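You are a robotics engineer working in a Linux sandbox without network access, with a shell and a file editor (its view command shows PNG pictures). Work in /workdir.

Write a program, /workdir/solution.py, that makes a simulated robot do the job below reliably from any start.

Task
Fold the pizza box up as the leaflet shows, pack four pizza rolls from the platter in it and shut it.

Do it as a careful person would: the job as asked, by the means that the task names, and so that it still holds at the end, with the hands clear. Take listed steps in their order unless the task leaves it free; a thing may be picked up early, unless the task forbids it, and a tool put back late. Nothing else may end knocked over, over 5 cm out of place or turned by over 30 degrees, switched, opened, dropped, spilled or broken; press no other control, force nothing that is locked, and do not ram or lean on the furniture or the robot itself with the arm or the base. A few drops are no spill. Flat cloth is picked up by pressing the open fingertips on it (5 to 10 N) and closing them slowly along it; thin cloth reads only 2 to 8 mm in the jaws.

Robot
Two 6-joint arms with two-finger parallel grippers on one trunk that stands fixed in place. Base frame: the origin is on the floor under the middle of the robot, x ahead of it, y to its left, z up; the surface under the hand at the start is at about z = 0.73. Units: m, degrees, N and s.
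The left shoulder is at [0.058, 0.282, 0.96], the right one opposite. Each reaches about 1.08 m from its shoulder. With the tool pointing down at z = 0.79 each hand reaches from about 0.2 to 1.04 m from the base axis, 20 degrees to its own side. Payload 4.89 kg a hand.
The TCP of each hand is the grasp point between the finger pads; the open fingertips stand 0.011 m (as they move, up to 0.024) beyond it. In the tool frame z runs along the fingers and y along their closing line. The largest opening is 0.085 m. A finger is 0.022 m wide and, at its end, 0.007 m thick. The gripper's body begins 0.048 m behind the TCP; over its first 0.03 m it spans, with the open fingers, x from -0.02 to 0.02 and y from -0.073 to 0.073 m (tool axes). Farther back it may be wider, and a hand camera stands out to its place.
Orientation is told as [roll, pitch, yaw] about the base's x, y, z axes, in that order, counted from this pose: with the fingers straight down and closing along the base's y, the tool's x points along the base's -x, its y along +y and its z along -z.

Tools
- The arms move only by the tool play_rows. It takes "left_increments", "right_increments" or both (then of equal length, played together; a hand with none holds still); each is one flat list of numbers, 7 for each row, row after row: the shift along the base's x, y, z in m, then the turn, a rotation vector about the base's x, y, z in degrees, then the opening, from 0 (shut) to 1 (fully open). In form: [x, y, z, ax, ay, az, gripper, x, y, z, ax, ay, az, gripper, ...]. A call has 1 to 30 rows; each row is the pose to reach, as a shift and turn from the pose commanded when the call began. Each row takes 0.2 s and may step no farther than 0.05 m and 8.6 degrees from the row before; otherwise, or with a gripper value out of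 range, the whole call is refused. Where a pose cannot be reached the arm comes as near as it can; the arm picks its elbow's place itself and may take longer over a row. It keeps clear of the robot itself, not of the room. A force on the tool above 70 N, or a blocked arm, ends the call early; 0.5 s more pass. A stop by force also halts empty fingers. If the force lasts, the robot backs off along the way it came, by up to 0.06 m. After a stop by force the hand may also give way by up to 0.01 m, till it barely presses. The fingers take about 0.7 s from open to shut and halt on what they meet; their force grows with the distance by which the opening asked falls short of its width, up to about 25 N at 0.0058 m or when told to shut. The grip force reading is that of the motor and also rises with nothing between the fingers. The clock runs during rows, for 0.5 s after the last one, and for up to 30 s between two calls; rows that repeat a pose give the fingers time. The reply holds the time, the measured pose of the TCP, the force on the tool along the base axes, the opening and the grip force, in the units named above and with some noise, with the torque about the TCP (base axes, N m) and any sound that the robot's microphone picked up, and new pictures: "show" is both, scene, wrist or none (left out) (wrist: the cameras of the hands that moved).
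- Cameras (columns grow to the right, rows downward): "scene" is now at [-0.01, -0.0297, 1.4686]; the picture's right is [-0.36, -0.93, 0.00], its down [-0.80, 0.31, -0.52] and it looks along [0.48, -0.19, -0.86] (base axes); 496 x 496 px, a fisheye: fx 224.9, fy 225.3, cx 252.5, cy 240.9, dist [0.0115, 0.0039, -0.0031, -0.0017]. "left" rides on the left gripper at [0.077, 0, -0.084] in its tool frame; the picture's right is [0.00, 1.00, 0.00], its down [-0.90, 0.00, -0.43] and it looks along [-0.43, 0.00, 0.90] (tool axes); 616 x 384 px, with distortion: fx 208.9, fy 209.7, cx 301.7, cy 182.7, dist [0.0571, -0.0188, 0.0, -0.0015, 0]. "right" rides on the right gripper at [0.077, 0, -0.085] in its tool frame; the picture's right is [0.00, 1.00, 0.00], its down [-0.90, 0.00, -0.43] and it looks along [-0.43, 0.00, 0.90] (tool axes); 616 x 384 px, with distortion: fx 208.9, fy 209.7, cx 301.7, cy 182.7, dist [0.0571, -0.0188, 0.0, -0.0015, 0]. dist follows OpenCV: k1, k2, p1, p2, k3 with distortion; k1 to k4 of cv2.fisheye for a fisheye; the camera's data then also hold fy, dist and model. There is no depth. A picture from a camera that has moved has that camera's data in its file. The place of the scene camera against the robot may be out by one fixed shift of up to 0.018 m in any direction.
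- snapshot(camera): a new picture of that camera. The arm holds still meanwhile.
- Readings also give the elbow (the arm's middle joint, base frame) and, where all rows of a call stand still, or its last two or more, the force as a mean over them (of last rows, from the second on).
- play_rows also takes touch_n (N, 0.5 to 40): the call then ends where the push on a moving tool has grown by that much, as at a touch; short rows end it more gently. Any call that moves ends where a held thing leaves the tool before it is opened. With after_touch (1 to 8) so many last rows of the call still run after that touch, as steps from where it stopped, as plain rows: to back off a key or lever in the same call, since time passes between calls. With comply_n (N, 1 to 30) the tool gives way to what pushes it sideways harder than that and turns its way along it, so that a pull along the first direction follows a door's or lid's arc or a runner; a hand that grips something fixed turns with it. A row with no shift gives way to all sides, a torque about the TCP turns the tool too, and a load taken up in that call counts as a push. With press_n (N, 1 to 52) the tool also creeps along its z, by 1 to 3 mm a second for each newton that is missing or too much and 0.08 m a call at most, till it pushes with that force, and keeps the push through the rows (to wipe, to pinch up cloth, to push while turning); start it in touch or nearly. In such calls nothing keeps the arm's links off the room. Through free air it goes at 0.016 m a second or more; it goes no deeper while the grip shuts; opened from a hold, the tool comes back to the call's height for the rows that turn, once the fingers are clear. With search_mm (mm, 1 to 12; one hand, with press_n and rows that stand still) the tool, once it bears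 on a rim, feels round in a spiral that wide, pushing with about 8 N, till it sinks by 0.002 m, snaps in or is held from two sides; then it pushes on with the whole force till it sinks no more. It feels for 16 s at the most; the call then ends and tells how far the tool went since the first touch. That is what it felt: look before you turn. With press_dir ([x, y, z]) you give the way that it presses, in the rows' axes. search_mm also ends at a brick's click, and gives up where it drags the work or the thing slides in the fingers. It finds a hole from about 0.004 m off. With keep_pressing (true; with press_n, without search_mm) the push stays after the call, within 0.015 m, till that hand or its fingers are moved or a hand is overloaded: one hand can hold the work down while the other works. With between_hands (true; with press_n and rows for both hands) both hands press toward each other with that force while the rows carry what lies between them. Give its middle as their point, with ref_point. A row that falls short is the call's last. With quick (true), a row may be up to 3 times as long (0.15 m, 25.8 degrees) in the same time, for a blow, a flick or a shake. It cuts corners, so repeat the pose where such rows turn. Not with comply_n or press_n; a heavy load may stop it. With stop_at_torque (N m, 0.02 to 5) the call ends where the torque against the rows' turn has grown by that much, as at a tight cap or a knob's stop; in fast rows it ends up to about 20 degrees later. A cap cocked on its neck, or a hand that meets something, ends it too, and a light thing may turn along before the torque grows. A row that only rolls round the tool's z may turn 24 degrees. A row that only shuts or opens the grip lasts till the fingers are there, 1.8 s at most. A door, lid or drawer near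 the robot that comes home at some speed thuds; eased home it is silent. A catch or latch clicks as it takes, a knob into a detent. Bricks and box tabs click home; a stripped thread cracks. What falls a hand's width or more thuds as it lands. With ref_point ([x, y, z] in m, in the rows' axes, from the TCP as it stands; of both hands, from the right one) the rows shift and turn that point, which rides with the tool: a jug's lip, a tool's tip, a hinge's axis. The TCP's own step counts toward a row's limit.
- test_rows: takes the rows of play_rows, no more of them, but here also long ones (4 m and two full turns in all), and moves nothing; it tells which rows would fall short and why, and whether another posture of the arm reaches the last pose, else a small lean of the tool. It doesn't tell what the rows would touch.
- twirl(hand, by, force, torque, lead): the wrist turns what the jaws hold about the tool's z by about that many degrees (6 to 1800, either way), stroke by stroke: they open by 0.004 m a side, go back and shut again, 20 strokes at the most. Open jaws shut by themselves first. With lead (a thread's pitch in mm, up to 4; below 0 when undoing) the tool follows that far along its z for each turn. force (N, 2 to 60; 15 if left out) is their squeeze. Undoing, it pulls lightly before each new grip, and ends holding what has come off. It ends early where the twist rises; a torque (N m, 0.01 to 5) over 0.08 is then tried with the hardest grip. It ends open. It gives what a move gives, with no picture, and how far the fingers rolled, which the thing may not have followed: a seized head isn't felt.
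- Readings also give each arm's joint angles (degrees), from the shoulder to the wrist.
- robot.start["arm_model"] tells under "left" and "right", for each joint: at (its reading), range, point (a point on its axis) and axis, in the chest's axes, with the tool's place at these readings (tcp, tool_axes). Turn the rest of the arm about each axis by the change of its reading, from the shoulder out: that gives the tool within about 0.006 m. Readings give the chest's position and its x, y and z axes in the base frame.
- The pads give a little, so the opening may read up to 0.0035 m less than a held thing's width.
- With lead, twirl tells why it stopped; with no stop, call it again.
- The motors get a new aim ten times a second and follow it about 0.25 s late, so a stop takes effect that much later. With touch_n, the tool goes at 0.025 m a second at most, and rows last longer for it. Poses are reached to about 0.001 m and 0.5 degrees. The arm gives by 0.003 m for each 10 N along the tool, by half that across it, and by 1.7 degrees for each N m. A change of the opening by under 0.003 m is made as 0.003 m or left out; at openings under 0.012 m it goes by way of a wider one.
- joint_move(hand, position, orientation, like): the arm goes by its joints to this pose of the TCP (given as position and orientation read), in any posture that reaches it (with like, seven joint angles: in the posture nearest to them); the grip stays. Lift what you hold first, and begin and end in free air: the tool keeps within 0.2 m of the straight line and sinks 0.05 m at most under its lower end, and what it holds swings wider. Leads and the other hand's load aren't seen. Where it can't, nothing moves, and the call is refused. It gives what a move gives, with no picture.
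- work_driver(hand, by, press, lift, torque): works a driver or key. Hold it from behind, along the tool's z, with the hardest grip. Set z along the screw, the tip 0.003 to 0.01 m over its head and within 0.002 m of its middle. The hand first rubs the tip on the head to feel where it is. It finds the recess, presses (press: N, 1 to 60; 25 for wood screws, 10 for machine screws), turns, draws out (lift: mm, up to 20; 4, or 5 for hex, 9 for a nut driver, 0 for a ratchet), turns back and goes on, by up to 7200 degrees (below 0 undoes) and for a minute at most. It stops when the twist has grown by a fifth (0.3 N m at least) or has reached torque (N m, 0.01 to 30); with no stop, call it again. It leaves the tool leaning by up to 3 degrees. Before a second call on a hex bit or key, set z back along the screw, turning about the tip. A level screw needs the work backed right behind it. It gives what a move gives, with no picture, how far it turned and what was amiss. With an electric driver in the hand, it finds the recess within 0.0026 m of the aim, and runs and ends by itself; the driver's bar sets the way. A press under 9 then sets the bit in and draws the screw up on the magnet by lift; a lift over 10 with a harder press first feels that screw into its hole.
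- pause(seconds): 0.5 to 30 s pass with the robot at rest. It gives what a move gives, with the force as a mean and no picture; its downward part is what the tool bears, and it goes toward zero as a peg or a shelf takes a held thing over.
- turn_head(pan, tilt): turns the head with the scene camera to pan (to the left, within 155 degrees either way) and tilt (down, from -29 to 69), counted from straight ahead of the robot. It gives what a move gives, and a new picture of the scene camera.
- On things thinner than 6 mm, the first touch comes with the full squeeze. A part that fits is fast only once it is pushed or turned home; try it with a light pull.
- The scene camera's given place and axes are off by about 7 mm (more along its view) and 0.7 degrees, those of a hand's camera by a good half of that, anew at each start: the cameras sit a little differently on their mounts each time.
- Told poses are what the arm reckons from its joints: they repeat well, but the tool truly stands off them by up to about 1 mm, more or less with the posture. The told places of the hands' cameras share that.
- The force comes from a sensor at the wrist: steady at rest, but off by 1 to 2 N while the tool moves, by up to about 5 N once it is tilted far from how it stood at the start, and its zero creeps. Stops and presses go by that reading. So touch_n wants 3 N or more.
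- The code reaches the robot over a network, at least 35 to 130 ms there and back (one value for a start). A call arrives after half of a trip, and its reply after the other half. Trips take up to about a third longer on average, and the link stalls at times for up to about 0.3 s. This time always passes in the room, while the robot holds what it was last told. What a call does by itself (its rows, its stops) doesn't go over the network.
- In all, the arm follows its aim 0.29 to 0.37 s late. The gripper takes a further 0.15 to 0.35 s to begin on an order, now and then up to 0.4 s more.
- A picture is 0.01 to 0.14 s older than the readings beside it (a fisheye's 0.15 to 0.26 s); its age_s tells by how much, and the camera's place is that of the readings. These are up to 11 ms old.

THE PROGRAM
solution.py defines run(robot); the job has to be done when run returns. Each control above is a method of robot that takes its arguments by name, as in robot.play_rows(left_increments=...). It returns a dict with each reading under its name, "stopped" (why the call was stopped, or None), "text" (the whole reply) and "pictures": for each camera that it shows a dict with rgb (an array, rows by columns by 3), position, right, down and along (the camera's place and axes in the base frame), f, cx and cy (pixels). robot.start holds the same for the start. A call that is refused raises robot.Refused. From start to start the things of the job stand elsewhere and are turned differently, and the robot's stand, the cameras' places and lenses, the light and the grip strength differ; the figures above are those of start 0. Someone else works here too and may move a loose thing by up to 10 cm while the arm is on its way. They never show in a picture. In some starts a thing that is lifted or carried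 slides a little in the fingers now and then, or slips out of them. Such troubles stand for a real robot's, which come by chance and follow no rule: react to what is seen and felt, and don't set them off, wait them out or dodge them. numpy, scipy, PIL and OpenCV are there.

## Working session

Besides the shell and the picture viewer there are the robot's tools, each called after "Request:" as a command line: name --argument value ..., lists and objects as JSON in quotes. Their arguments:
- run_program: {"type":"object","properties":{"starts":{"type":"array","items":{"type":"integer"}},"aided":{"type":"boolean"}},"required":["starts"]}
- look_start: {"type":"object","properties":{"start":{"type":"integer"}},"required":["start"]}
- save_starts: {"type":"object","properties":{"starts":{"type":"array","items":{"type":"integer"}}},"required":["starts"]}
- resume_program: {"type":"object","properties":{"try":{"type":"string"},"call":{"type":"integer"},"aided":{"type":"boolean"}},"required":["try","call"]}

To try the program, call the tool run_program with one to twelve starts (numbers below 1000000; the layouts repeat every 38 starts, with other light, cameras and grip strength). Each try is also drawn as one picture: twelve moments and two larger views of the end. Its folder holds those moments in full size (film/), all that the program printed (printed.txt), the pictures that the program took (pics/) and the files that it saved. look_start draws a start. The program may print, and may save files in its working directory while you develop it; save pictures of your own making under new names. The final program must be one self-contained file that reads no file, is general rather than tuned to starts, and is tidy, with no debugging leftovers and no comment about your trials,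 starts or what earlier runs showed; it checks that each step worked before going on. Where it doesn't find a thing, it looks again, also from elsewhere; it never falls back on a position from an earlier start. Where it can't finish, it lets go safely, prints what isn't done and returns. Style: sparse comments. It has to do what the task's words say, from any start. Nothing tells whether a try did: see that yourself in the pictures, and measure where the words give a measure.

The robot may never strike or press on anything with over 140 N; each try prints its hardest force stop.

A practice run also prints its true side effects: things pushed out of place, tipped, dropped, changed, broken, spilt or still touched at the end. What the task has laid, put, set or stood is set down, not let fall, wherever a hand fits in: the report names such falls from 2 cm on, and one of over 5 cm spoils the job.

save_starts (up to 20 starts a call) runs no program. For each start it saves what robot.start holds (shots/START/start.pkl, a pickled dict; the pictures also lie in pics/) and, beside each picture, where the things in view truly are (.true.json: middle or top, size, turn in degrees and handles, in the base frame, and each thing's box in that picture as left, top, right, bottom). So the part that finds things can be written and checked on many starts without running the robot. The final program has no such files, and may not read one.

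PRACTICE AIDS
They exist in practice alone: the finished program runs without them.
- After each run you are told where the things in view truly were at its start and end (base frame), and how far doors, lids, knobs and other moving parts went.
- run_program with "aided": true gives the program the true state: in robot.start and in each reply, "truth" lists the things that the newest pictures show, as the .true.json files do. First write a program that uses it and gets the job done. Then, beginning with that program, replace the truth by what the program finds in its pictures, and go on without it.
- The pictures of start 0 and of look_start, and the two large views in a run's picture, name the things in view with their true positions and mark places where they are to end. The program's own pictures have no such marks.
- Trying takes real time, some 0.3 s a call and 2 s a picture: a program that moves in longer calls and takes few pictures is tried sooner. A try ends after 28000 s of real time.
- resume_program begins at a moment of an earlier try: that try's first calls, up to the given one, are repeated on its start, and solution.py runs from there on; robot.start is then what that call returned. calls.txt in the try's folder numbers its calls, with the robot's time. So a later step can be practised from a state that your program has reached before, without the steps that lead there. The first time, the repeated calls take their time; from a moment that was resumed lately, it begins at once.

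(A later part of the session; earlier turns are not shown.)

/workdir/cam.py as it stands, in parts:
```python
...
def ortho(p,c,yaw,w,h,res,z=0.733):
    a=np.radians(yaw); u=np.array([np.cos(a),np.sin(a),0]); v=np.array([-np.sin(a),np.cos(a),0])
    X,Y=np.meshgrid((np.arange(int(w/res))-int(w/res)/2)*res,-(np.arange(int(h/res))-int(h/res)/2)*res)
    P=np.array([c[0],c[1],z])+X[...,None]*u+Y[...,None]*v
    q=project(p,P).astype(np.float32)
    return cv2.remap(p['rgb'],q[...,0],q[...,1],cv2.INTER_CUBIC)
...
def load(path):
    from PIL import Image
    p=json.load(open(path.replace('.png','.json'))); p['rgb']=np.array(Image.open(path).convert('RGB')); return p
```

View /workdir/tmp/a.png

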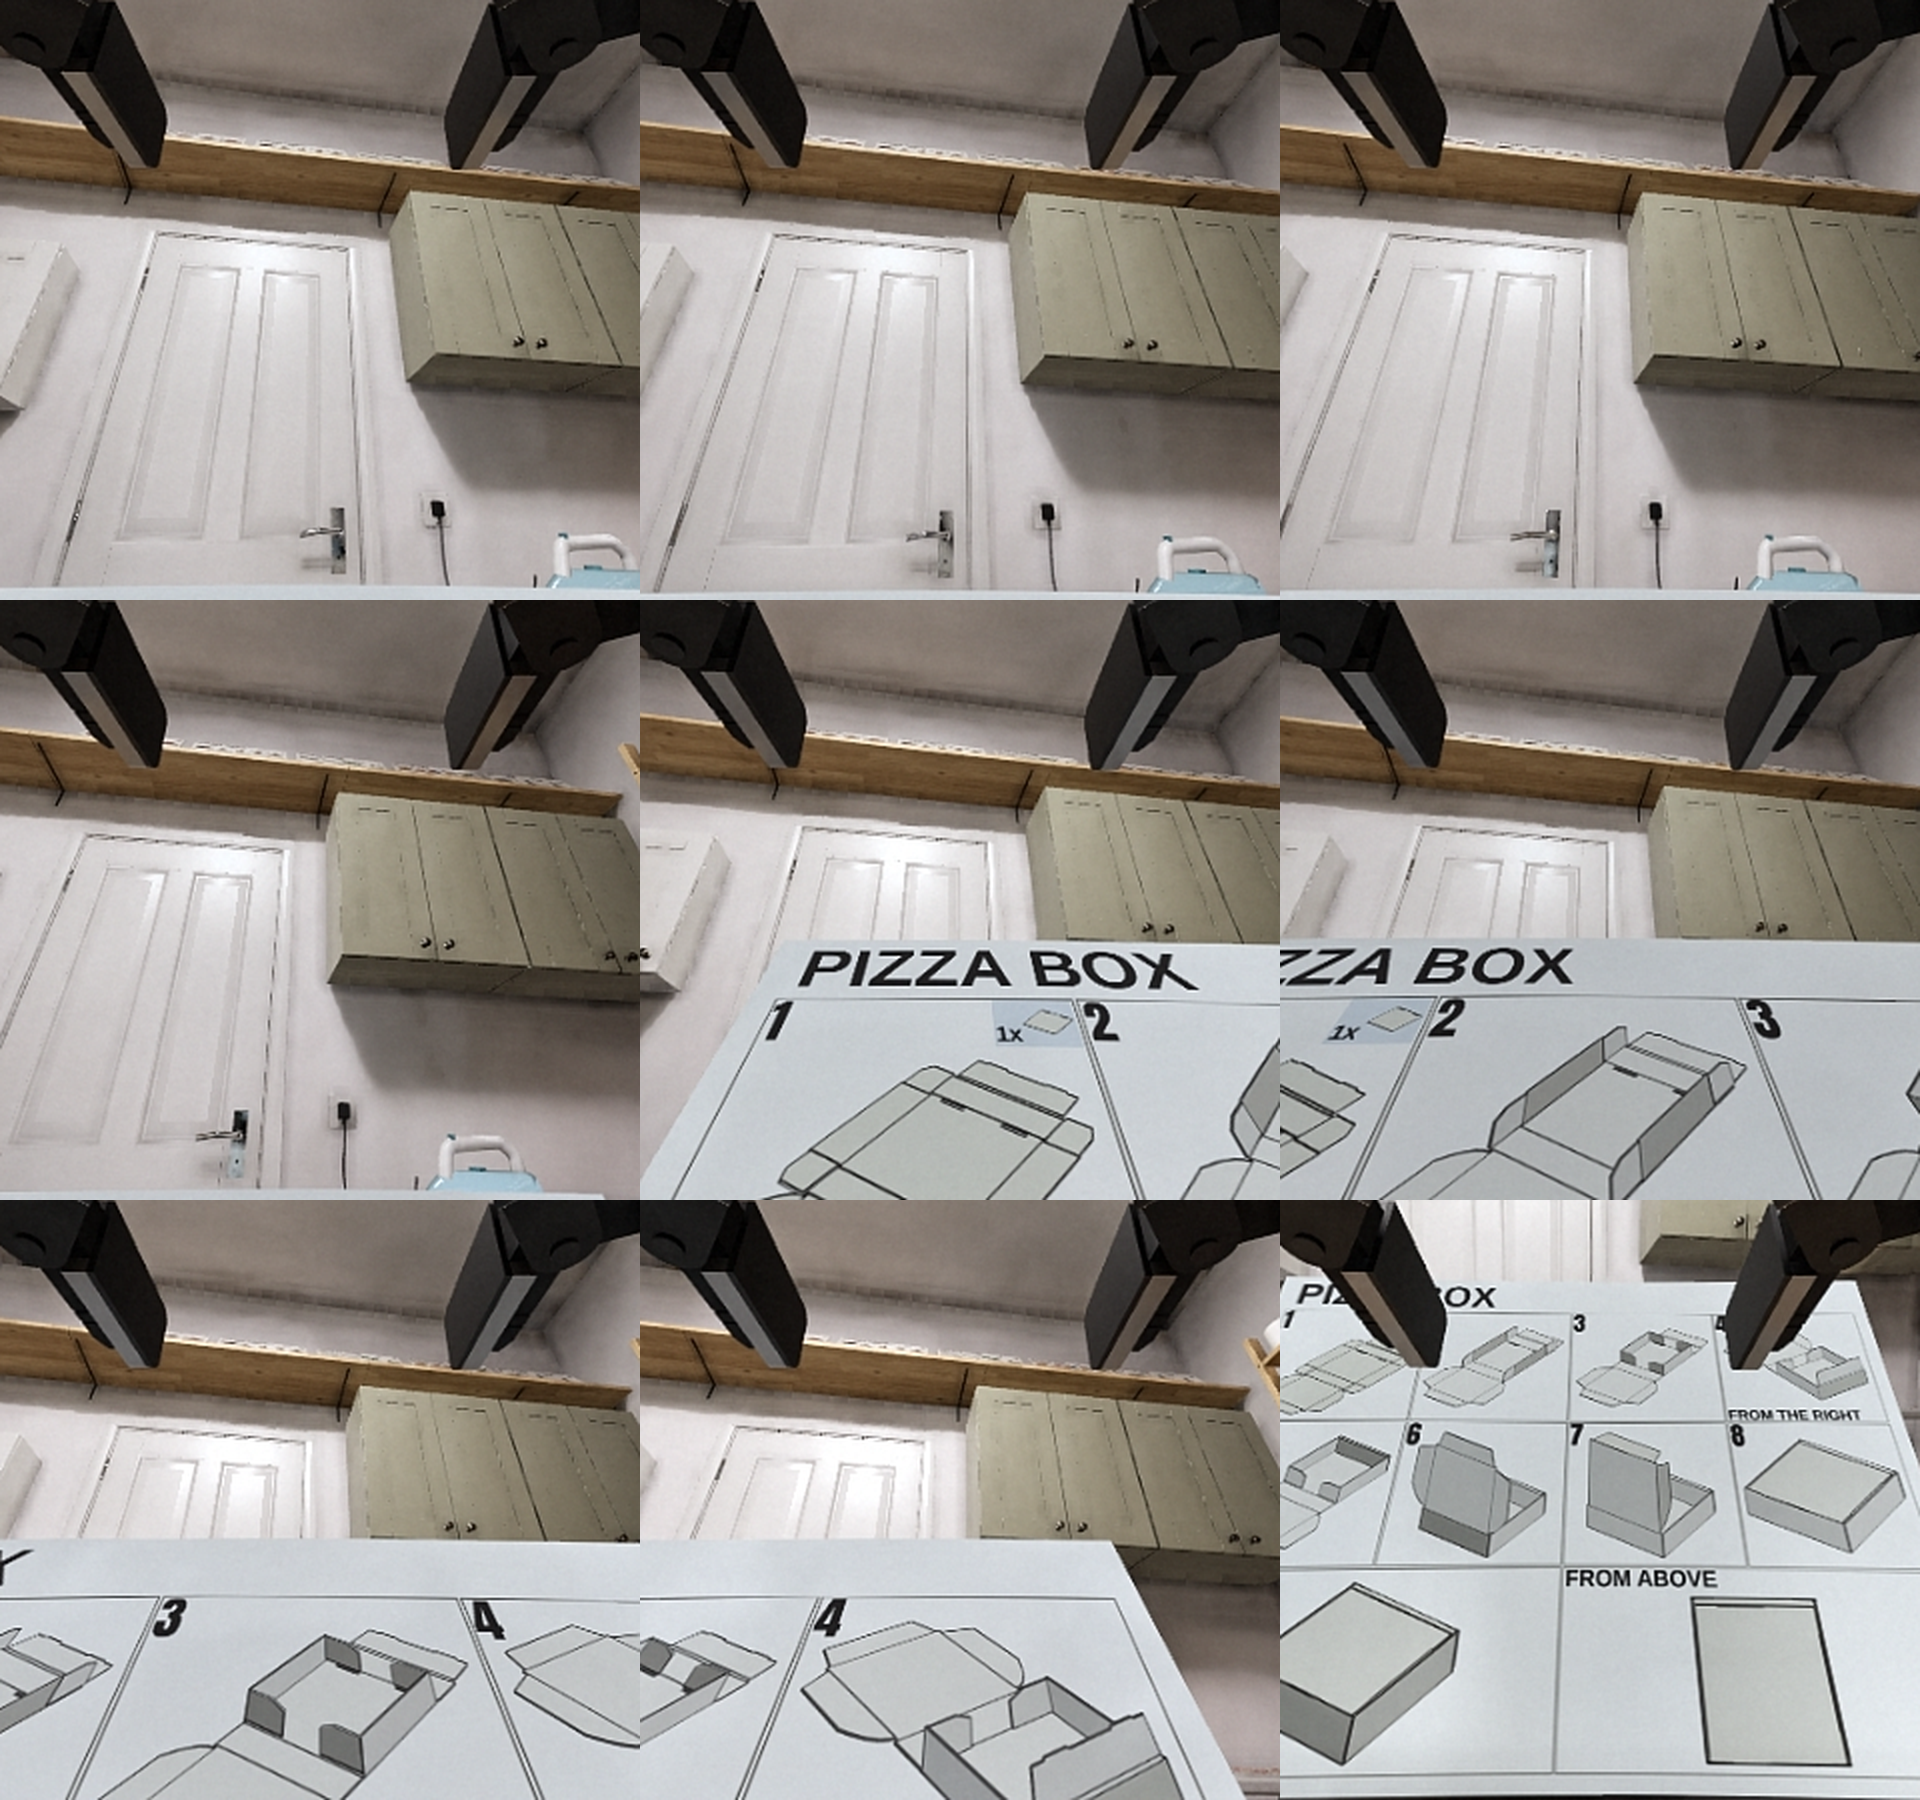

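```bash
cd /workdir; python3 -c "
from cam import *
from PIL import Image
def view(f,cy,w,h,res):
    p=load(f); a=np.radians(172); c=np.array([0.491,0.332])+cy*np.array([-np.sin(a),np.cos(a)])
    im=np.ascontiguousarray(ortho(p,c,172,w,h,res,0.733))
    H,W=im.shape[:2]
    for x in np.arange(-0.16,0.161,0.01):
        for y in np.arange(-0.25,0.40,0.01):
            cv2.circle(im,(int(round(W/2+x/res)),int(round(H/2-(y-cy)/res))),1 if (round(x*100)%5 or round(y*100)%5) else 3,(255,0,0),-1)
    return im
Image.fromarray(np.hstack([view('runs/003_start1/pics/003_left.png',-0.08,0.32,0.32,0.000333),view('runs/003_start1/pics/005_left.png',0.22,0.32,0.32,0.000333)])).save('tmp/a.png')
p=load('runs/004_start1/pics/013_left.png')
Image.fromarray(p['rgb']).rotate(180).crop((60,130,560,384)).resize((2000,1016),Image.LANCZOS).save('tmp/b.png')
"
```

```text
(no output)
```

View /workdir/tmp/a.png

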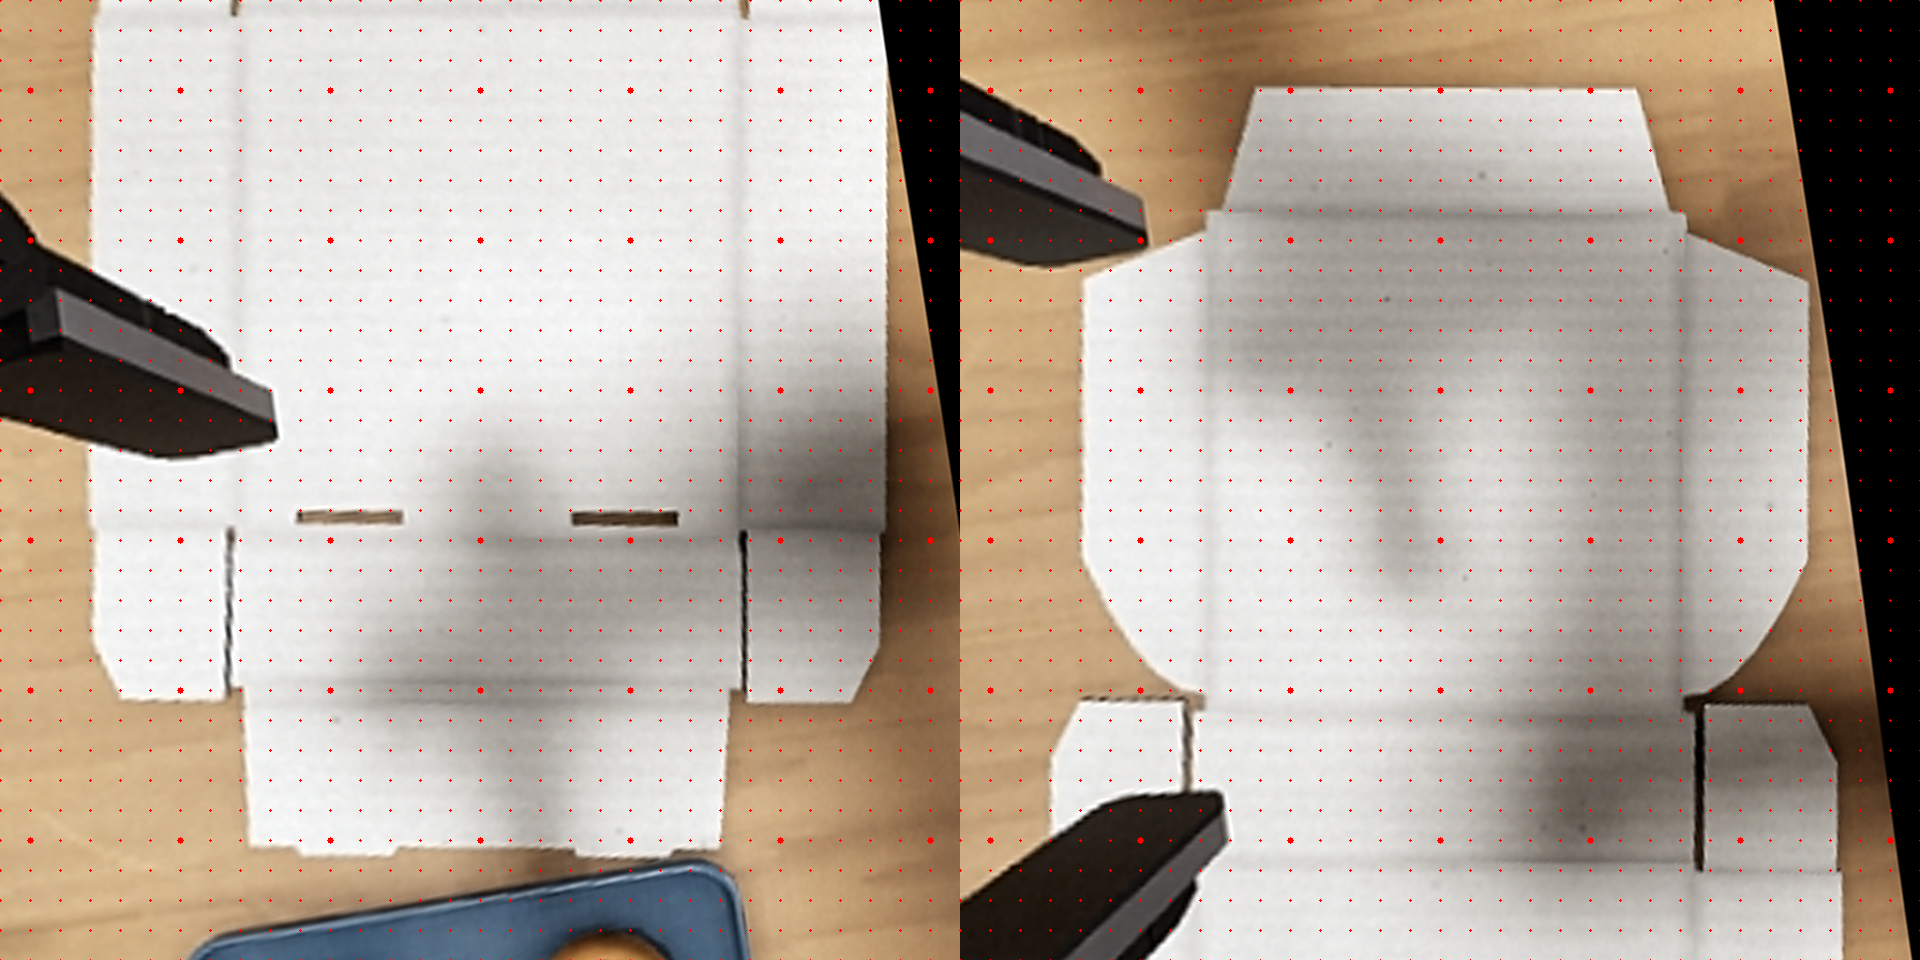

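View /workdir/tmp/b.png

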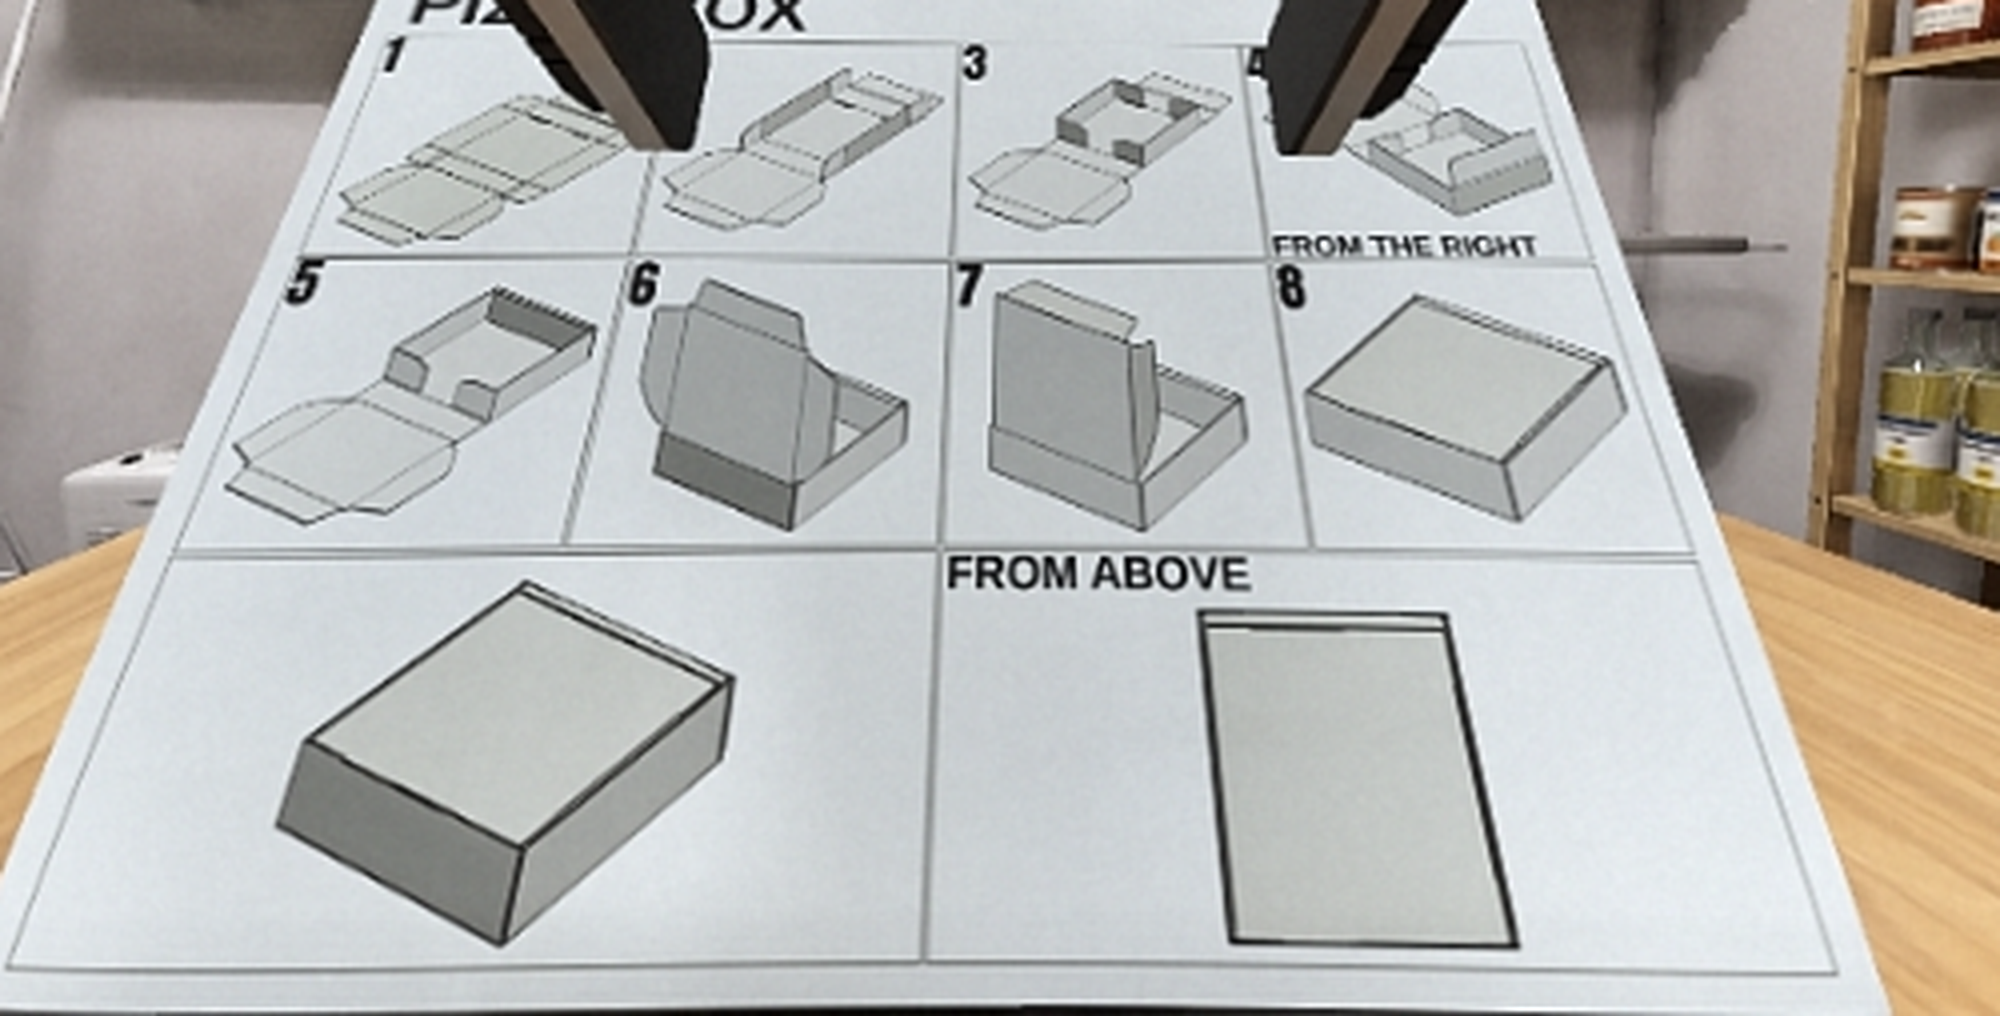

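```bash
cd /workdir
cat > lib0.py <<'EOF'
import numpy as np, cv2
from scipy.spatial.transform import Rotation as Rot, Slerp
np.set_printoptions(precision=4,suppress=True,linewidth=200)
R0=np.diag([-1.,1.,-1.])
def rpy(o): return Rot.from_euler('xyz',o,degrees=True).as_matrix()@R0
def rot(axis,deg): return Rot.from_euler(axis,deg,degrees=True).as_matrix()
def torpy(R): return Rot.from_matrix(R@R0).as_euler('xyz',degrees=True)
def ext(gap): return np.sqrt(0.0567**2-(0.037-(0.085-gap)/2)**2)-0.0325
L,Rr='left','right'
SH={'back wall':'BW','left back ear':'LBE','right back ear':'RBE','left front ear':'LFE','right front ear':'RFE','lid':'LID','left lid wing':'LW','right lid wing':'RW','left side':'LS','right side':'RS','lid flap':'FL','inner wall':'IW','wall top':'WT','front wall':'FW'}
class Bot:
    def __init__(s,robot):
        s.r=robot; s.last=robot.start; s.p={}; s.R={}; s.g={}; s.n=0
        for h in (L,Rr):
            s.sync(h); s.g[h]=min(0.085,s.last[h+'_finger_gap'])
        s.B=np.eye(3); s.o=np.zeros(3)
    def frame(s,x,y,yaw):
        s.B=rot('z',yaw); s.o=np.array([x,y,0.73])
    def frame_truth(s):
        t=s.last.get('truth') or s.r.snapshot(camera='scene')['truth']
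        b=[x for x in t if x['name']=='pizza box'][0]; s.frame(b['centre'][0],b['centre'][1],b['yaw'])
    def sync(s,h):
        s.p[h]=np.array(s.last[h+'_position'],float); s.R[h]=rpy(s.last[h+'_orientation'])
    def P(s,pt,R,gap,y=0,x=0,z=0):
        """tool pose (base frame) that puts the fingertip point (x,y,ext+z) at pt (box frame)"""
        Rw=s.B@R
        return (s.o+s.B@np.array(pt,float)-Rw@np.array([x,y,ext(gap)+z]),Rw,gap)
    def rows(s,h,poses,v,w):
        out=[]; p,R=s.p[h],s.R[h]
        for q,Q,g in poses:
            rv=Rot.from_matrix(Q@R.T).as_rotvec(degrees=True)
            n=int(max(1,np.ceil(np.linalg.norm(q-p)/v-1e-6),np.ceil(np.linalg.norm(rv)/w-1e-6)))
            for i in range(1,n+1): out.append((p+(q-p)*i/n,Rot.from_rotvec(rv*i/n,degrees=True).as_matrix()@R,g))
            p,R=q,Q
        return out
    def go(s,left=None,right=None,v=0.045,w=8,show=None,hold=0,**kw):
        T={h:s.rows(h,[x] if isinstance(x,tuple) else x,v,w) for h,x in ((L,left),(Rr,right)) if x is not None}
        n=max(len(t) for t in T.values())+hold
        for t in T.values(): t+=[t[-1]]*(n-len(t))
        for j in range(0,n,30):
            a={}
            for h,t in T.items():
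                a[h+'_increments']=[float(x) for p,R,g in t[j:j+30] for x in (*(p-s.p[h]),*Rot.from_matrix(R@s.R[h].T).as_rotvec(degrees=True),min(1,g/0.085))]
            if show and j+30>=n: a['show']=show
            s.last=s.r.play_rows(**a,**kw); s.n+=1
            for h,t in T.items(): s.p[h],s.R[h],s.g[h]=t[j:j+30][-1]
            if s.last['stopped']:
                print('  STOP',s.last['stopped'][:150])
                for h in T: s.sync(h)
                break
            for h in T:
                e=np.linalg.norm(np.array(s.last[h+'_position'])-s.p[h])
                if e>0.012: print('  SHORT',h,round(e,3),s.last[h+'_joint angles'],[l for l in s.last['text'].split('\n') if ':' not in l or len(l)>90])
        for l in s.last['text'].split('\n'):
            if 'sound' in l or 'heard' in l or 'click' in l: print('  ',l)
        return s.last
    def up(s,h,d): return (s.p[h]+[0,0,d],s.R[h],s.g[h])
    def grip(s,h,g): return (s.p[h],s.R[h],g)
    def tip(s,h):
        R=rpy(s.last[h+'_orientation']); return s.B.T@(np.array(s.last[h+'_position'])+R[:,2]*ext(s.last[h+'_finger_gap'])-s.o)
    def F(s,h): return s.B.T@np.array(s.last[h+'_wrist_force'])
    def rep(s,tag='',cam=None,only=None):
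        t=None
        if cam:
            t=s.r.snapshot(camera=cam).get('truth'); s.n+=1
        elif s.last.get('pictures'): t=s.last.get('truth')
        a=''
        for x in t or []:
            n=x['name'][10:]
            if n in SH and abs(x['now'])>=1 and (not only or SH[n] in only): a+=' %s=%.0f'%(SH[n],x['now'])
            if x['name']=='pizza box':
                d=s.B.T@(np.array(x['centre'])-s.o)*1000
                a=' box(%.0f %.0f %.0f yaw%.0f tilt%s)'%(d[0],d[1],d[2],(x['yaw']-np.degrees(np.arctan2(s.B[1,0],s.B[0,0]))+180)%360-180,x.get('tilt'))+a
        f=lambda v:'('+' '.join('%.1f'%x for x in v)+')'
        print('#%d %s t%.0f L%s F%s g%.1f R%s F%s g%.1f%s'%(s.n,tag,s.last['t'],f(s.tip(L)*1000),f(s.F(L)),s.last['left_finger_gap']*1000,f(s.tip(Rr)*1000),f(s.F(Rr)),s.last['right_finger_gap']*1000,a))
def O(yaw,rx=0,ry=0):
    """box-frame tool orientation: camera toward box direction yaw, then turned about box x and y"""
    return rot('y',ry)@rot('x',rx)@rot('z',yaw+180)@R0
EOF
cat lib0.py > solution.py; cat >> solution.py <<'EOF'
def run(robot):
    b=Bot(robot); b.frame_truth()
    H=O(90,rx=-30); W=O(-90)
    b.go(left=b.P([0.18,0,0.10],W,0.03),right=b.P([0,0.04,0.08],H,0.06))
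    b.go(right=b.P([0,0.04,0.015],H,0.06))
    b.go(right=b.P([0,0.04,-0.005],H,0.06),touch_n=4,v=0.002); b.rep('touch')
    b.go(right=b.up(Rr,-0.003),hold=2); b.rep('press')
    # left finger pad faces -x; use the finger on the +x side
    s=np.sign(W[0,1]); g=0.03
    b.go(left=b.P([0.145,0,0.01],W,g,y=-s*(g/2+0.007)))
    b.go(left=b.P([0.145,0,-0.005],W,g,y=-s*(g/2+0.007)),touch_n=4,v=0.002); b.rep('touch')
    b.go(left=b.up(L,0.0015),hold=2,show='wrist'); b.rep('rel')
    for i in range(12):
        b.go(left=(b.p[L]+b.B@[-0.001,0,0],b.R[L],g),hold=2); b.rep('in')
        if b.F(L)[0]>4: break
    b.rep('',cam='left')
    for i in range(8):
        b.go(left=(b.p[L]+b.B@[-0.0002*(i+1),0,0.003],b.R[L],g),hold=2,show='wrist'); b.rep('up')
EOF
```

```text
(no output)
```

Request:
run_program --starts '[1]' --aided true

```text
start 1: the program ran to its end; ended at 38 s after 28 calls; force stops 0; side effects: pizza box is still touched; picture: runs/005_start1/film.png
truly, at the start (base frame, m): pizza box middle [0.491, 0.332, 0.731], turned 172.0 degrees; pizza roll middle [0.573, 0.671, 0.745], turned -129.0 degrees; pizza box inside top [0.491, 0.33, 0.733], turned 172.0 degrees; pizza roll middle [0.481, 0.669, 0.745], turned 91.0 degrees; pizza roll middle [0.483, 0.585, 0.745], turned 161.0 degrees; pizza roll middle [0.575, 0.587, 0.745], turned -59.0 degrees; pizza box left lid wing middle [0.56, 0.087, 0.731], turned to 0.0 degrees (shut 90.0, open 0.0); pizza box lid flap middle [0.444, -0.002, 0.731], turned to 0.0 degrees (shut 90.0, open 0.0); pizza box lid middle [0.459, 0.105, 0.731], turned to 0.0 degrees (shut 90.0, open 0.0); pizza box left back ear middle [0.586, 0.2, 0.731], turned to 0.0 degrees (shut 90.0, open 0.0); pizza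 box inner wall middle [0.516, 0.505, 0.731], turned to 0.0 degrees (shut 90.0, open 0.0); pizza box wall top middle [0.512, 0.476, 0.731], turned to -0.0 degrees (shut 90.0, open 0.0); pizza box front wall middle [0.508, 0.448, 0.731], turned to -0.0 degrees (shut 90.0, open 0.0); platter middle [0.528, 0.628, 0.735], turned -89.0 degrees; pizza box back wall middle [0.475, 0.216, 0.731], turned to -0.0 degrees (shut 90.0, open 0.0); pizza box right lid wing middle [0.358, 0.116, 0.731], turned to 0.0 degrees (shut 90.0, open 0.0)
truly, at the end (base frame, m): pizza box middle [0.491, 0.332, 0.731], turned 172.0 degrees; pizza roll middle [0.573, 0.671, 0.745], turned -129.0 degrees; pizza box inside top [0.491, 0.33, 0.733], turned 172.0 degrees; pizza roll middle [0.481, 0.669, 0.745], turned 91.0 degrees; pizza roll middle [0.483, 0.585, 0.745], turned 161.0 degrees; pizza roll middle [0.575, 0.587, 0.745], turned -59.0 degrees; pizza box back wall middle [0.475, 0.216, 0.731], turned to 0.0 degrees (shut 90.0, open 0.0); pizza box right side middle [0.38, 0.347, 0.731], turned to 0.0 degrees (shut 90.0, open 0.0); pizza box left side middle [0.602, 0.316, 0.731], turned to 0.0 degrees (shut 90.0, open 0.0); pizza box right back ear middle [0.364, 0.232, 0.731], turned to 0.0 degrees (shut 90.0, open 0.0); pizza box left back ear middle [0.586, 0.2, 0.731], turned to 0.0 degrees (shut 90.0, open 0.0); pizza box right front ear middle [0.397, 0.464, 0.732], turned to -0.0 degrees (shut 90.0, open 0.0); pizza box front wall middle [0.508, 0.448, 0.731], turned to -0.0 degrees (shut 90.0, open 0.0); pizza box lid middle [0.459, 0.105, 0.731], turned to -0.0 degrees (shut 90.0, open 0.0); pizza box wall top middle [0.512, 0.476, 0.731], turned to 0.0 degrees (shut 90.0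, open 0.0); pizza box left front ear middle [0.619, 0.432, 0.732], turned to -0.0 degrees (shut 90.0, open 0.0)
truly, parts that move: pizza box left lid wing turns from 90 (shut) to 0 (open) degrees: 0 at the start, 0 to 0 on the way, 0 at the end; pizza box lid flap turns from 90 (shut) to 0 (open) degrees: 0 at the start, 0 to 0 on the way, 0 at the end; pizza box lid turns from 90 (shut) to 0 (open) degrees: 0 at the start, 0 to 0 on the way, -0 at the end; pizza box left back ear turns from 90 (shut) to 0 (open) degrees: 0 at the start, 0 to 0 on the way, 0 at the end; pizza box inner wall turns from 90 (shut) to 0 (open) degrees: 0 at the start, 0 to 0 on the way, 0 at the end; pizza box wall top turns from 90 (shut) to 0 (open) degrees: -0 at the start, -0 to -0 on the way, 0 at the end; pizza box front wall turns from 90 (shut) to 0 (open) degrees: -0 at the start, -0 to -0 on the way, -0 at the end; pizza box back wall turns from 90 (shut) to 0 (open) degrees: -0 at the start, -0 to -0 on the way, 0 at the end
-15.1, 0.7, 0.0, 158.6, 159.3, 90.2, -112.9] []
#14 in t21 L(162.7 -0.1 22.8) F(0.6 0.3 0.6) g30.4 R(-0.2 40.4 8.1) F(1.0 -1.0 7.2) g60.4
  SHORT left 0.026 [-15.0, 0.9, 0.0, 158.4, 159.3, 90.2, -112.7] []
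#15 in t22 L(161.2 -0.1 22.9) F(0.3 0.7 0.4) g30.4 R(-0.2 40.4 8.1) F(1.3 -1.1 7.2) g60.4
  SHORT left 0.027 [-15.0, 0.9, 0.0, 158.3, 159.3, 90.2, -112.8] []
#16 in t23 L(160.6 -0.9 23.1) F(0.4 0.5 0.2) g30.4 R(-0.2 40.4 8.1) F(1.6 -1.0 7.2) g60.4
  SHORT left 0.027 [-14.9, 1.1, 0.0, 158.1, 159.2, 90.2, -112.7] []
#17 in t25 L(159.4 -0.6 23.3) F(0.4 -0.0 -0.1) g30.4 R(-0.2 40.4 8.1) F(1.2 -0.9 7.0) g60.4
  SHORT left 0.027 [-14.7, 1.2, 0.0, 157.9, 159.2, 90.2, -112.5] []
#18 in t26 L(158.2 -0.6 23.2) F(0.7 -0.1 0.3) g30.4 R(-0.2 40.4 8.1) F(1.6 -0.9 7.2) g60.4
  SHORT left 0.027 [-14.8, 1.3, 0.0, 157.8, 159.1, 90.2, -112.6] []
#19 in t27 L(157.5 -1.2 23.2) F(0.9 -0.4 0.0) g30.4 R(-0.2 40.4 8.1) F(1.3 -0.9 7.2) g60.4
#20  t27 L(157.5 -1.2 23.2) F(0.9 -0.4 0.0) g30.4 R(-0.2 40.4 8.1) F(1.3 -0.9 7.2) g60.4 box(0 0 1 yaw0 tilt0)
  SHORT left 0.027 [-14.6, 0.4, 0.0, 157.5, 158.0, 90.2, -112.4] []
#21 up t29 L(156.7 -0.2 26.5) F(0.5 -0.0 0.0) g30.4 R(-0.2 40.4 8.1) F(1.4 -0.7 7.3) g60.4 box(0 0 1 yaw0 tilt0)
  SHORT left 0.027 [-14.6, -0.6, 0.0, 157.4, 156.8, 90.2, -112.4] []
#22 up t30 L(157.0 -0.2 29.6) F(0.5 -0.1 -0.1) g30.4 R(-0.2 40.4 8.1) F(1.5 -1.0 7.3) g60.4 box(0 0 1 yaw0 tilt0)
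  SHORT left 0.027 [-14.7, -1.5, 0.0, 157.1, 155.6, 90.2, -112.5] []
#23 up t32 L(156.4 -1.0 32.6) F(0.4 0.4 -0.5) g30.4 R(-0.2 40.3 8.1) F(1.5 -0.9 7.2) g60.4 box(0 0 1 yaw0 tilt0)
  SHORT left 0.027 [-14.6, -2.3, 0.0, 156.7, 154.5, 90.2, -112.4] []
#24 up t33 L(155.2 -0.9 35.8) F(0.3 0.1 -0.1) g30.4 R(-0.2 40.3 8.1) F(1.5 -1.0 7.1) g60.4 box(0 0 1 yaw0 tilt0)
  SHORT left 0.027 [-14.4, -3.0, 0.0, 156.5, 153.4, 90.2, -112.2] []
#25 up t34 L(154.5 -0.4 38.3) F(0.4 -0.5 -0.3) g30.4 R(-0.2 40.3 8.1) F(1.3 -0.6 7.4) g60.4 box(0 0 1 yaw0 tilt0)
  SHORT left 0.027 [-14.3, -3.7, 0.0, 156.1, 152.4, 90.2, -112.1] []
#26 up t36 L(152.7 -0.3 41.3) F(0.1 0.0 -0.2) g30.4 R(-0.2 40.3 8.1) F(1.4 -0.9 7.3) g60.4 box(0 0 1 yaw0 tilt0)
  SHORT left 0.027 [-14.1, -4.4, 0.0, 155.7, 151.3, 90.2, -111.9] []
#27 up t37 L(151.8 -0.1 44.7) F(-0.1 0.1 0.0) g30.4 R(-0.2 40.3 8.1) F(1.3 -1.2 7.1) g60.4 box(0 0 1 yaw0 tilt0)
  SHORT left 0.028 [-14.0, -5.0, 0.0, 155.2, 150.2, 90.2, -111.8] []
#28 up t38 L(150.4 0.1 47.9) F(0.2 -0.1 -0.5) g30.4 R(-0.2 40.3 8.1) F(1.5 -1.1 7.4) g60.4 box(0 0 1 yaw0 tilt0)
```

Request:
run_program --starts '[25]' --aided true

```text
start 25: the program ran to its end; ended at 40 s after 28 calls; force stops 0; side effects: pizza box is still touched; picture: runs/006_start25/film.png
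truly, at the start (base frame, m): pizza box middle [0.645, -0.137, 0.731], turned 144.0 degrees; pizza roll middle [0.817, 0.108, 0.745], turned 124.0 degrees; pizza box inside top [0.644, -0.138, 0.733], turned 144.0 degrees; pizza roll middle [0.866, 0.176, 0.745], turned 54.0 degrees; pizza roll middle [0.941, 0.122, 0.745], turned -166.0 degrees; pizza roll middle [0.892, 0.054, 0.745], turned -96.0 degrees; pizza box back wall middle [0.576, -0.231, 0.731], turned to -0.0 degrees (shut 90.0, open 0.0); pizza box left back ear middle [0.667, -0.297, 0.731], turned to 0.0 degrees (shut 90.0, open 0.0); pizza box lid middle [0.51, -0.322, 0.731], turned to 0.0 degrees (shut 90.0, open 0.0); pizza box left lid wing middle [0.59, -0.385, 0.731], turned to 0.0 degrees (shut 90.0, open 0.0); pizza box left side middle [0.736, -0.203, 0.731], turned to 0.0 degrees (shut 90.0, open 0.0); pizza box right back ear middle [0.486, -0.165, 0.731], turned to 0.0 degrees (shut 90.0, open 0.0); pizza box right lid wing middle [0.426, -0.264, 0.731], turned to 0.0 degrees (shut 90.0, open 0.0); pizza box right side middle [0.555, -0.07, 0.731], turned to 0.0 degrees (shut 90.0, open 0.0); pizza box lid flap middle [0.446, -0.408, 0.731], turned to 0.0 degrees (shut 90.0, open 0.0); pizza box leaflet middle [0.91, -0.307, 0.863], turned -118.0 degrees
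truly, at the end (base frame, m): pizza box middle [0.645, -0.137, 0.731], turned 144.0 degrees; pizza roll middle [0.817, 0.108, 0.745], turned 124.0 degrees; pizza box inside top [0.644, -0.138, 0.733], turned 144.0 degrees; pizza roll middle [0.866, 0.176, 0.745], turned 54.0 degrees; pizza roll middle [0.941, 0.122, 0.745], turned -166.0 degrees; pizza roll middle [0.892, 0.054, 0.745], turned -96.0 degrees; pizza box right side middle [0.555, -0.07, 0.731], turned to -0.0 degrees (shut 90.0, open 0.0); pizza box back wall middle [0.576, -0.231, 0.731], turned to -0.0 degrees (shut 90.0, open 0.0); pizza box left side middle [0.736, -0.203, 0.731], turned to -0.0 degrees (shut 90.0, open 0.0); pizza box right back ear middle [0.486, -0.165, 0.732], turned to 0.0 degrees (shut 90.0, open 0.0); pizza box left back ear middle [0.667, -0.297, 0.731], turned to 0.0 degrees (shut 90.0, open 0.0); pizza box right front ear middle [0.624, 0.024, 0.732], turned to 0.0 degrees (shut 90.0, open 0.0); pizza box front wall middle [0.715, -0.042, 0.731], turned to -0.0 degrees (shut 90.0, open 0.0); pizza box lid middle [0.51, -0.322, 0.731], turned to 0.0 degrees (shut 90.0, open 0.0); pizza box wall top middle [0.732, -0.019, 0.731], turned to -0.0 degrees (shut 90.0, open 0.0); pizza box left lid wing middle [0.59, -0.385, 0.731], turned to 0.0 degrees (shut 90.0, open 0.0)
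truly, parts that move: pizza box back wall turns from 90 (shut) to 0 (open) degrees: -0 at the start, -0 to -0 on the way, -0 at the end; pizza box left back ear turns from 90 (shut) to 0 (open) degrees: 0 at the start, 0 to 0 on the way, 0 at the end; pizza box lid turns from 90 (shut) to 0 (open) degrees: 0 at the start, 0 to 0 on the way, 0 at the end; pizza box left lid wing turns from 90 (shut) to 0 (open) degrees: 0 at the start, 0 to 0 on the way, 0 at the end; pizza box left side turns from 90 (shut) to 0 (open) degrees: 0 at the start, 0 to 0 on the way, -0 at the end; pizza box right back ear turns from 90 (shut) to 0 (open) degrees: 0 at the start, 0 to 0 on the way, 0 at the end; pizza box right lid wing turns from 90 (shut) to 0 (open) degrees: 0 at the start, 0 to 0 on the way, 0 at the end; pizza box right side turns from 90 (shut) to 0 (open) degrees: 0 at the start, 0 to 0 on the way, -0 at the end
 100.0) F(0.2 0.1 0.2) g30.0 R(-0.4 40.2 8.7) F(1.1 -0.2 7.2) g60.8
  STOP stopped in row 7 (left hand): the force on the tool changed by as much as was asked; the commanded pose now lies on the row's line, as far along as th
#6 touch t12 L(167.4 0.7 0.6) F(-0.1 0.0 0.8) g30.0 R(-0.4 40.2 8.9) F(0.7 -1.0 1.7) g60.4
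#7 rel t13 L(167.4 0.6 1.5) F(-0.4 0.1 0.4) g30.0 R(-0.4 40.2 8.9) F(0.6 -0.7 2.0) g60.4 box(0 0 1 yaw0 tilt0)
#8 in t14 L(166.5 0.2 1.7) F(0.0 0.1 0.2) g30.0 R(-0.4 40.2 8.9) F(0.7 -0.5 2.2) g60.4
#9 in t16 L(165.6 -0.2 1.5) F(0.3 0.2 0.3) g30.0 R(-0.4 40.2 8.9) F(1.1 -0.8 2.2) g60.4
#10 in t17 L(164.5 0.3 1.6) F(-0.5 0.3 -0.1) g30.0 R(-0.4 40.2 8.9) F(0.8 -0.6 1.9) g60.4
#11 in t18 L(163.3 -0.2 1.8) F(-0.1 0.1 0.1) g30.0 R(-0.4 40.2 8.9) F(0.7 -1.0 1.9) g60.4
#12 in t20 L(162.1 0.5 1.7) F(0.2 0.2 0.5) g30.0 R(-0.4 40.2 8.9) F(1.0 -1.0 1.8) g60.4
#13 in t21 L(161.3 0.1 1.6) F(0.3 0.3 0.2) g30.0 R(-0.4 40.2 8.9) F(0.7 -0.8 1.9) g60.4
#14 in t23 L(160.3 -0.4 1.5) F(-0.0 0.4 0.1) g30.0 R(-0.4 40.2 8.9) F(0.7 -0.5 1.6) g60.4
#15 in t24 L(159.1 0.1 1.7) F(0.1 0.4 -0.2) g30.0 R(-0.4 40.2 8.9) F(0.9 -0.6 1.7) g60.4
#16 in t25 L(158.1 -0.0 2.4) F(0.9 1.3 2.0) g29.6 R(-0.4 40.2 8.9) F(0.4 -0.8 1.8) g60.4
#17 in t27 L(157.6 -0.0 2.8) F(1.1 0.5 2.6) g29.6 R(-0.4 40.2 8.9) F(0.4 -0.7 1.8) g60.4
#18 in t28 L(156.9 0.0 2.9) F(1.4 0.1 3.3) g30.0 R(-0.4 40.2 8.9) F(0.5 -0.9 2.0) g60.4
#19 in t29 L(155.5 0.2 3.0) F(1.5 -0.7 3.1) g30.0 R(-0.4 40.2 8.9) F(0.3 -0.6 1.6) g60.4
#20  t29 L(155.5 0.2 3.0) F(1.5 -0.7 3.1) g30.0 R(-0.4 40.2 8.9) F(0.3 -0.6 1.6) g60.4 box(0 0 1 yaw0 tilt0)
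#21 up t31 L(154.6 -0.2 4.8) F(0.2 0.4 -0.1) g30.0 R(-0.4 40.2 8.9) F(1.1 -0.8 1.8) g60.4 box(0 0 2 yaw0 tilt0)
#22 up t32 L(155.0 -0.1 7.8) F(0.3 0.3 -0.2) g30.0 R(-0.4 40.2 8.9) F(0.7 -0.8 1.9) g60.4 box(0 0 1 yaw0 tilt0)
#23 up t34 L(153.4 0.2 11.0) F(0.5 0.1 -0.2) g30.0 R(-0.4 40.2 8.9) F(0.7 -0.4 2.0) g60.4 box(0 0 1 yaw0 tilt0)
#24 up t35 L(153.7 0.4 14.0) F(0.1 0.4 0.1) g30.0 R(-0.4 40.2 8.9) F(0.6 -0.5 1.7) g60.4 box(0 0 1 yaw0 tilt0)
#25 up t36 L(152.5 -0.2 17.1) F(-0.5 0.6 -0.3) g30.0 R(-0.4 40.2 8.9) F(0.5 -0.7 1.7) g60.4 box(0 0 1 yaw0 tilt0)
#26 up t38 L(150.9 0.2 20.0) F(0.3 0.2 -0.1) g30.0 R(-0.4 40.2 8.9) F(0.8 -0.6 1.9) g60.4 box(0 0 1 yaw0 tilt0)
#27 up t39 L(150.3 0.0 23.1) F(0.2 0.4 0.0) g30.0 R(-0.4 40.2 8.9) F(0.5 -0.7 2.1) g60.4 box(0 0 1 yaw0 tilt0)
#28 up t40 L(148.0 -0.2 26.2) F(-0.1 0.1 -0.2) g30.0 R(-0.4 40.2 8.9) F(0.7 -0.8 2.0) g60.4 box(0 0 1 yaw0 tilt0)
```

```bash
cd /workdir; grep STOP runs/006_start25/printed.txt | head -3; sed -i "s/s.last\['stopped'\]\[:150\]/s.last['stopped'][:70]/" lib0.py; cat lib0.py > solution.py; cat >> solution.py <<'EOF'
def run(robot):
    b=Bot(robot); b.frame_truth()
    # right hand looks sideways at the left hand
    Rl=rpy([0,0,-90]); 
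    Rc=rot('x',65)@rpy([0,0,90])
    for g,d,dz in ((0.085,0.2,0.06),(0.0,0.2,0.06),(0.03,0.125,0.01)):
        pl=np.array([0.55,0.15,0.95])
        cam=pl+[0,-d,dz+0.4*d]
        r=b.go(left=(pl,Rl,g),right=(cam-Rc@[0.077,0,-0.085],Rc,0.085),hold=4,show='wrist')
    cam=pl+[0,-0.22,0.15]
    r=b.go(right=(cam-Rc@[0.077,0,-0.085],Rc,0.085))
    r=b.go(left=(pl,rpy([0,0,0]),0.03),right=(cam-Rc@[0.077,0,-0.085],Rc,0.085),hold=4,show='wrist')
    print(r['stopped'],r['text'])
EOF
```

```text
  STOP stopped in row 6 (right hand): the force on the tool changed by as much as was asked; the commanded pose now lies on the row's line, as far along as t
  STOP stopped in row 7 (left hand): the force on the tool changed by as much as was asked; the commanded pose now lies on the row's line, as far along as th
```

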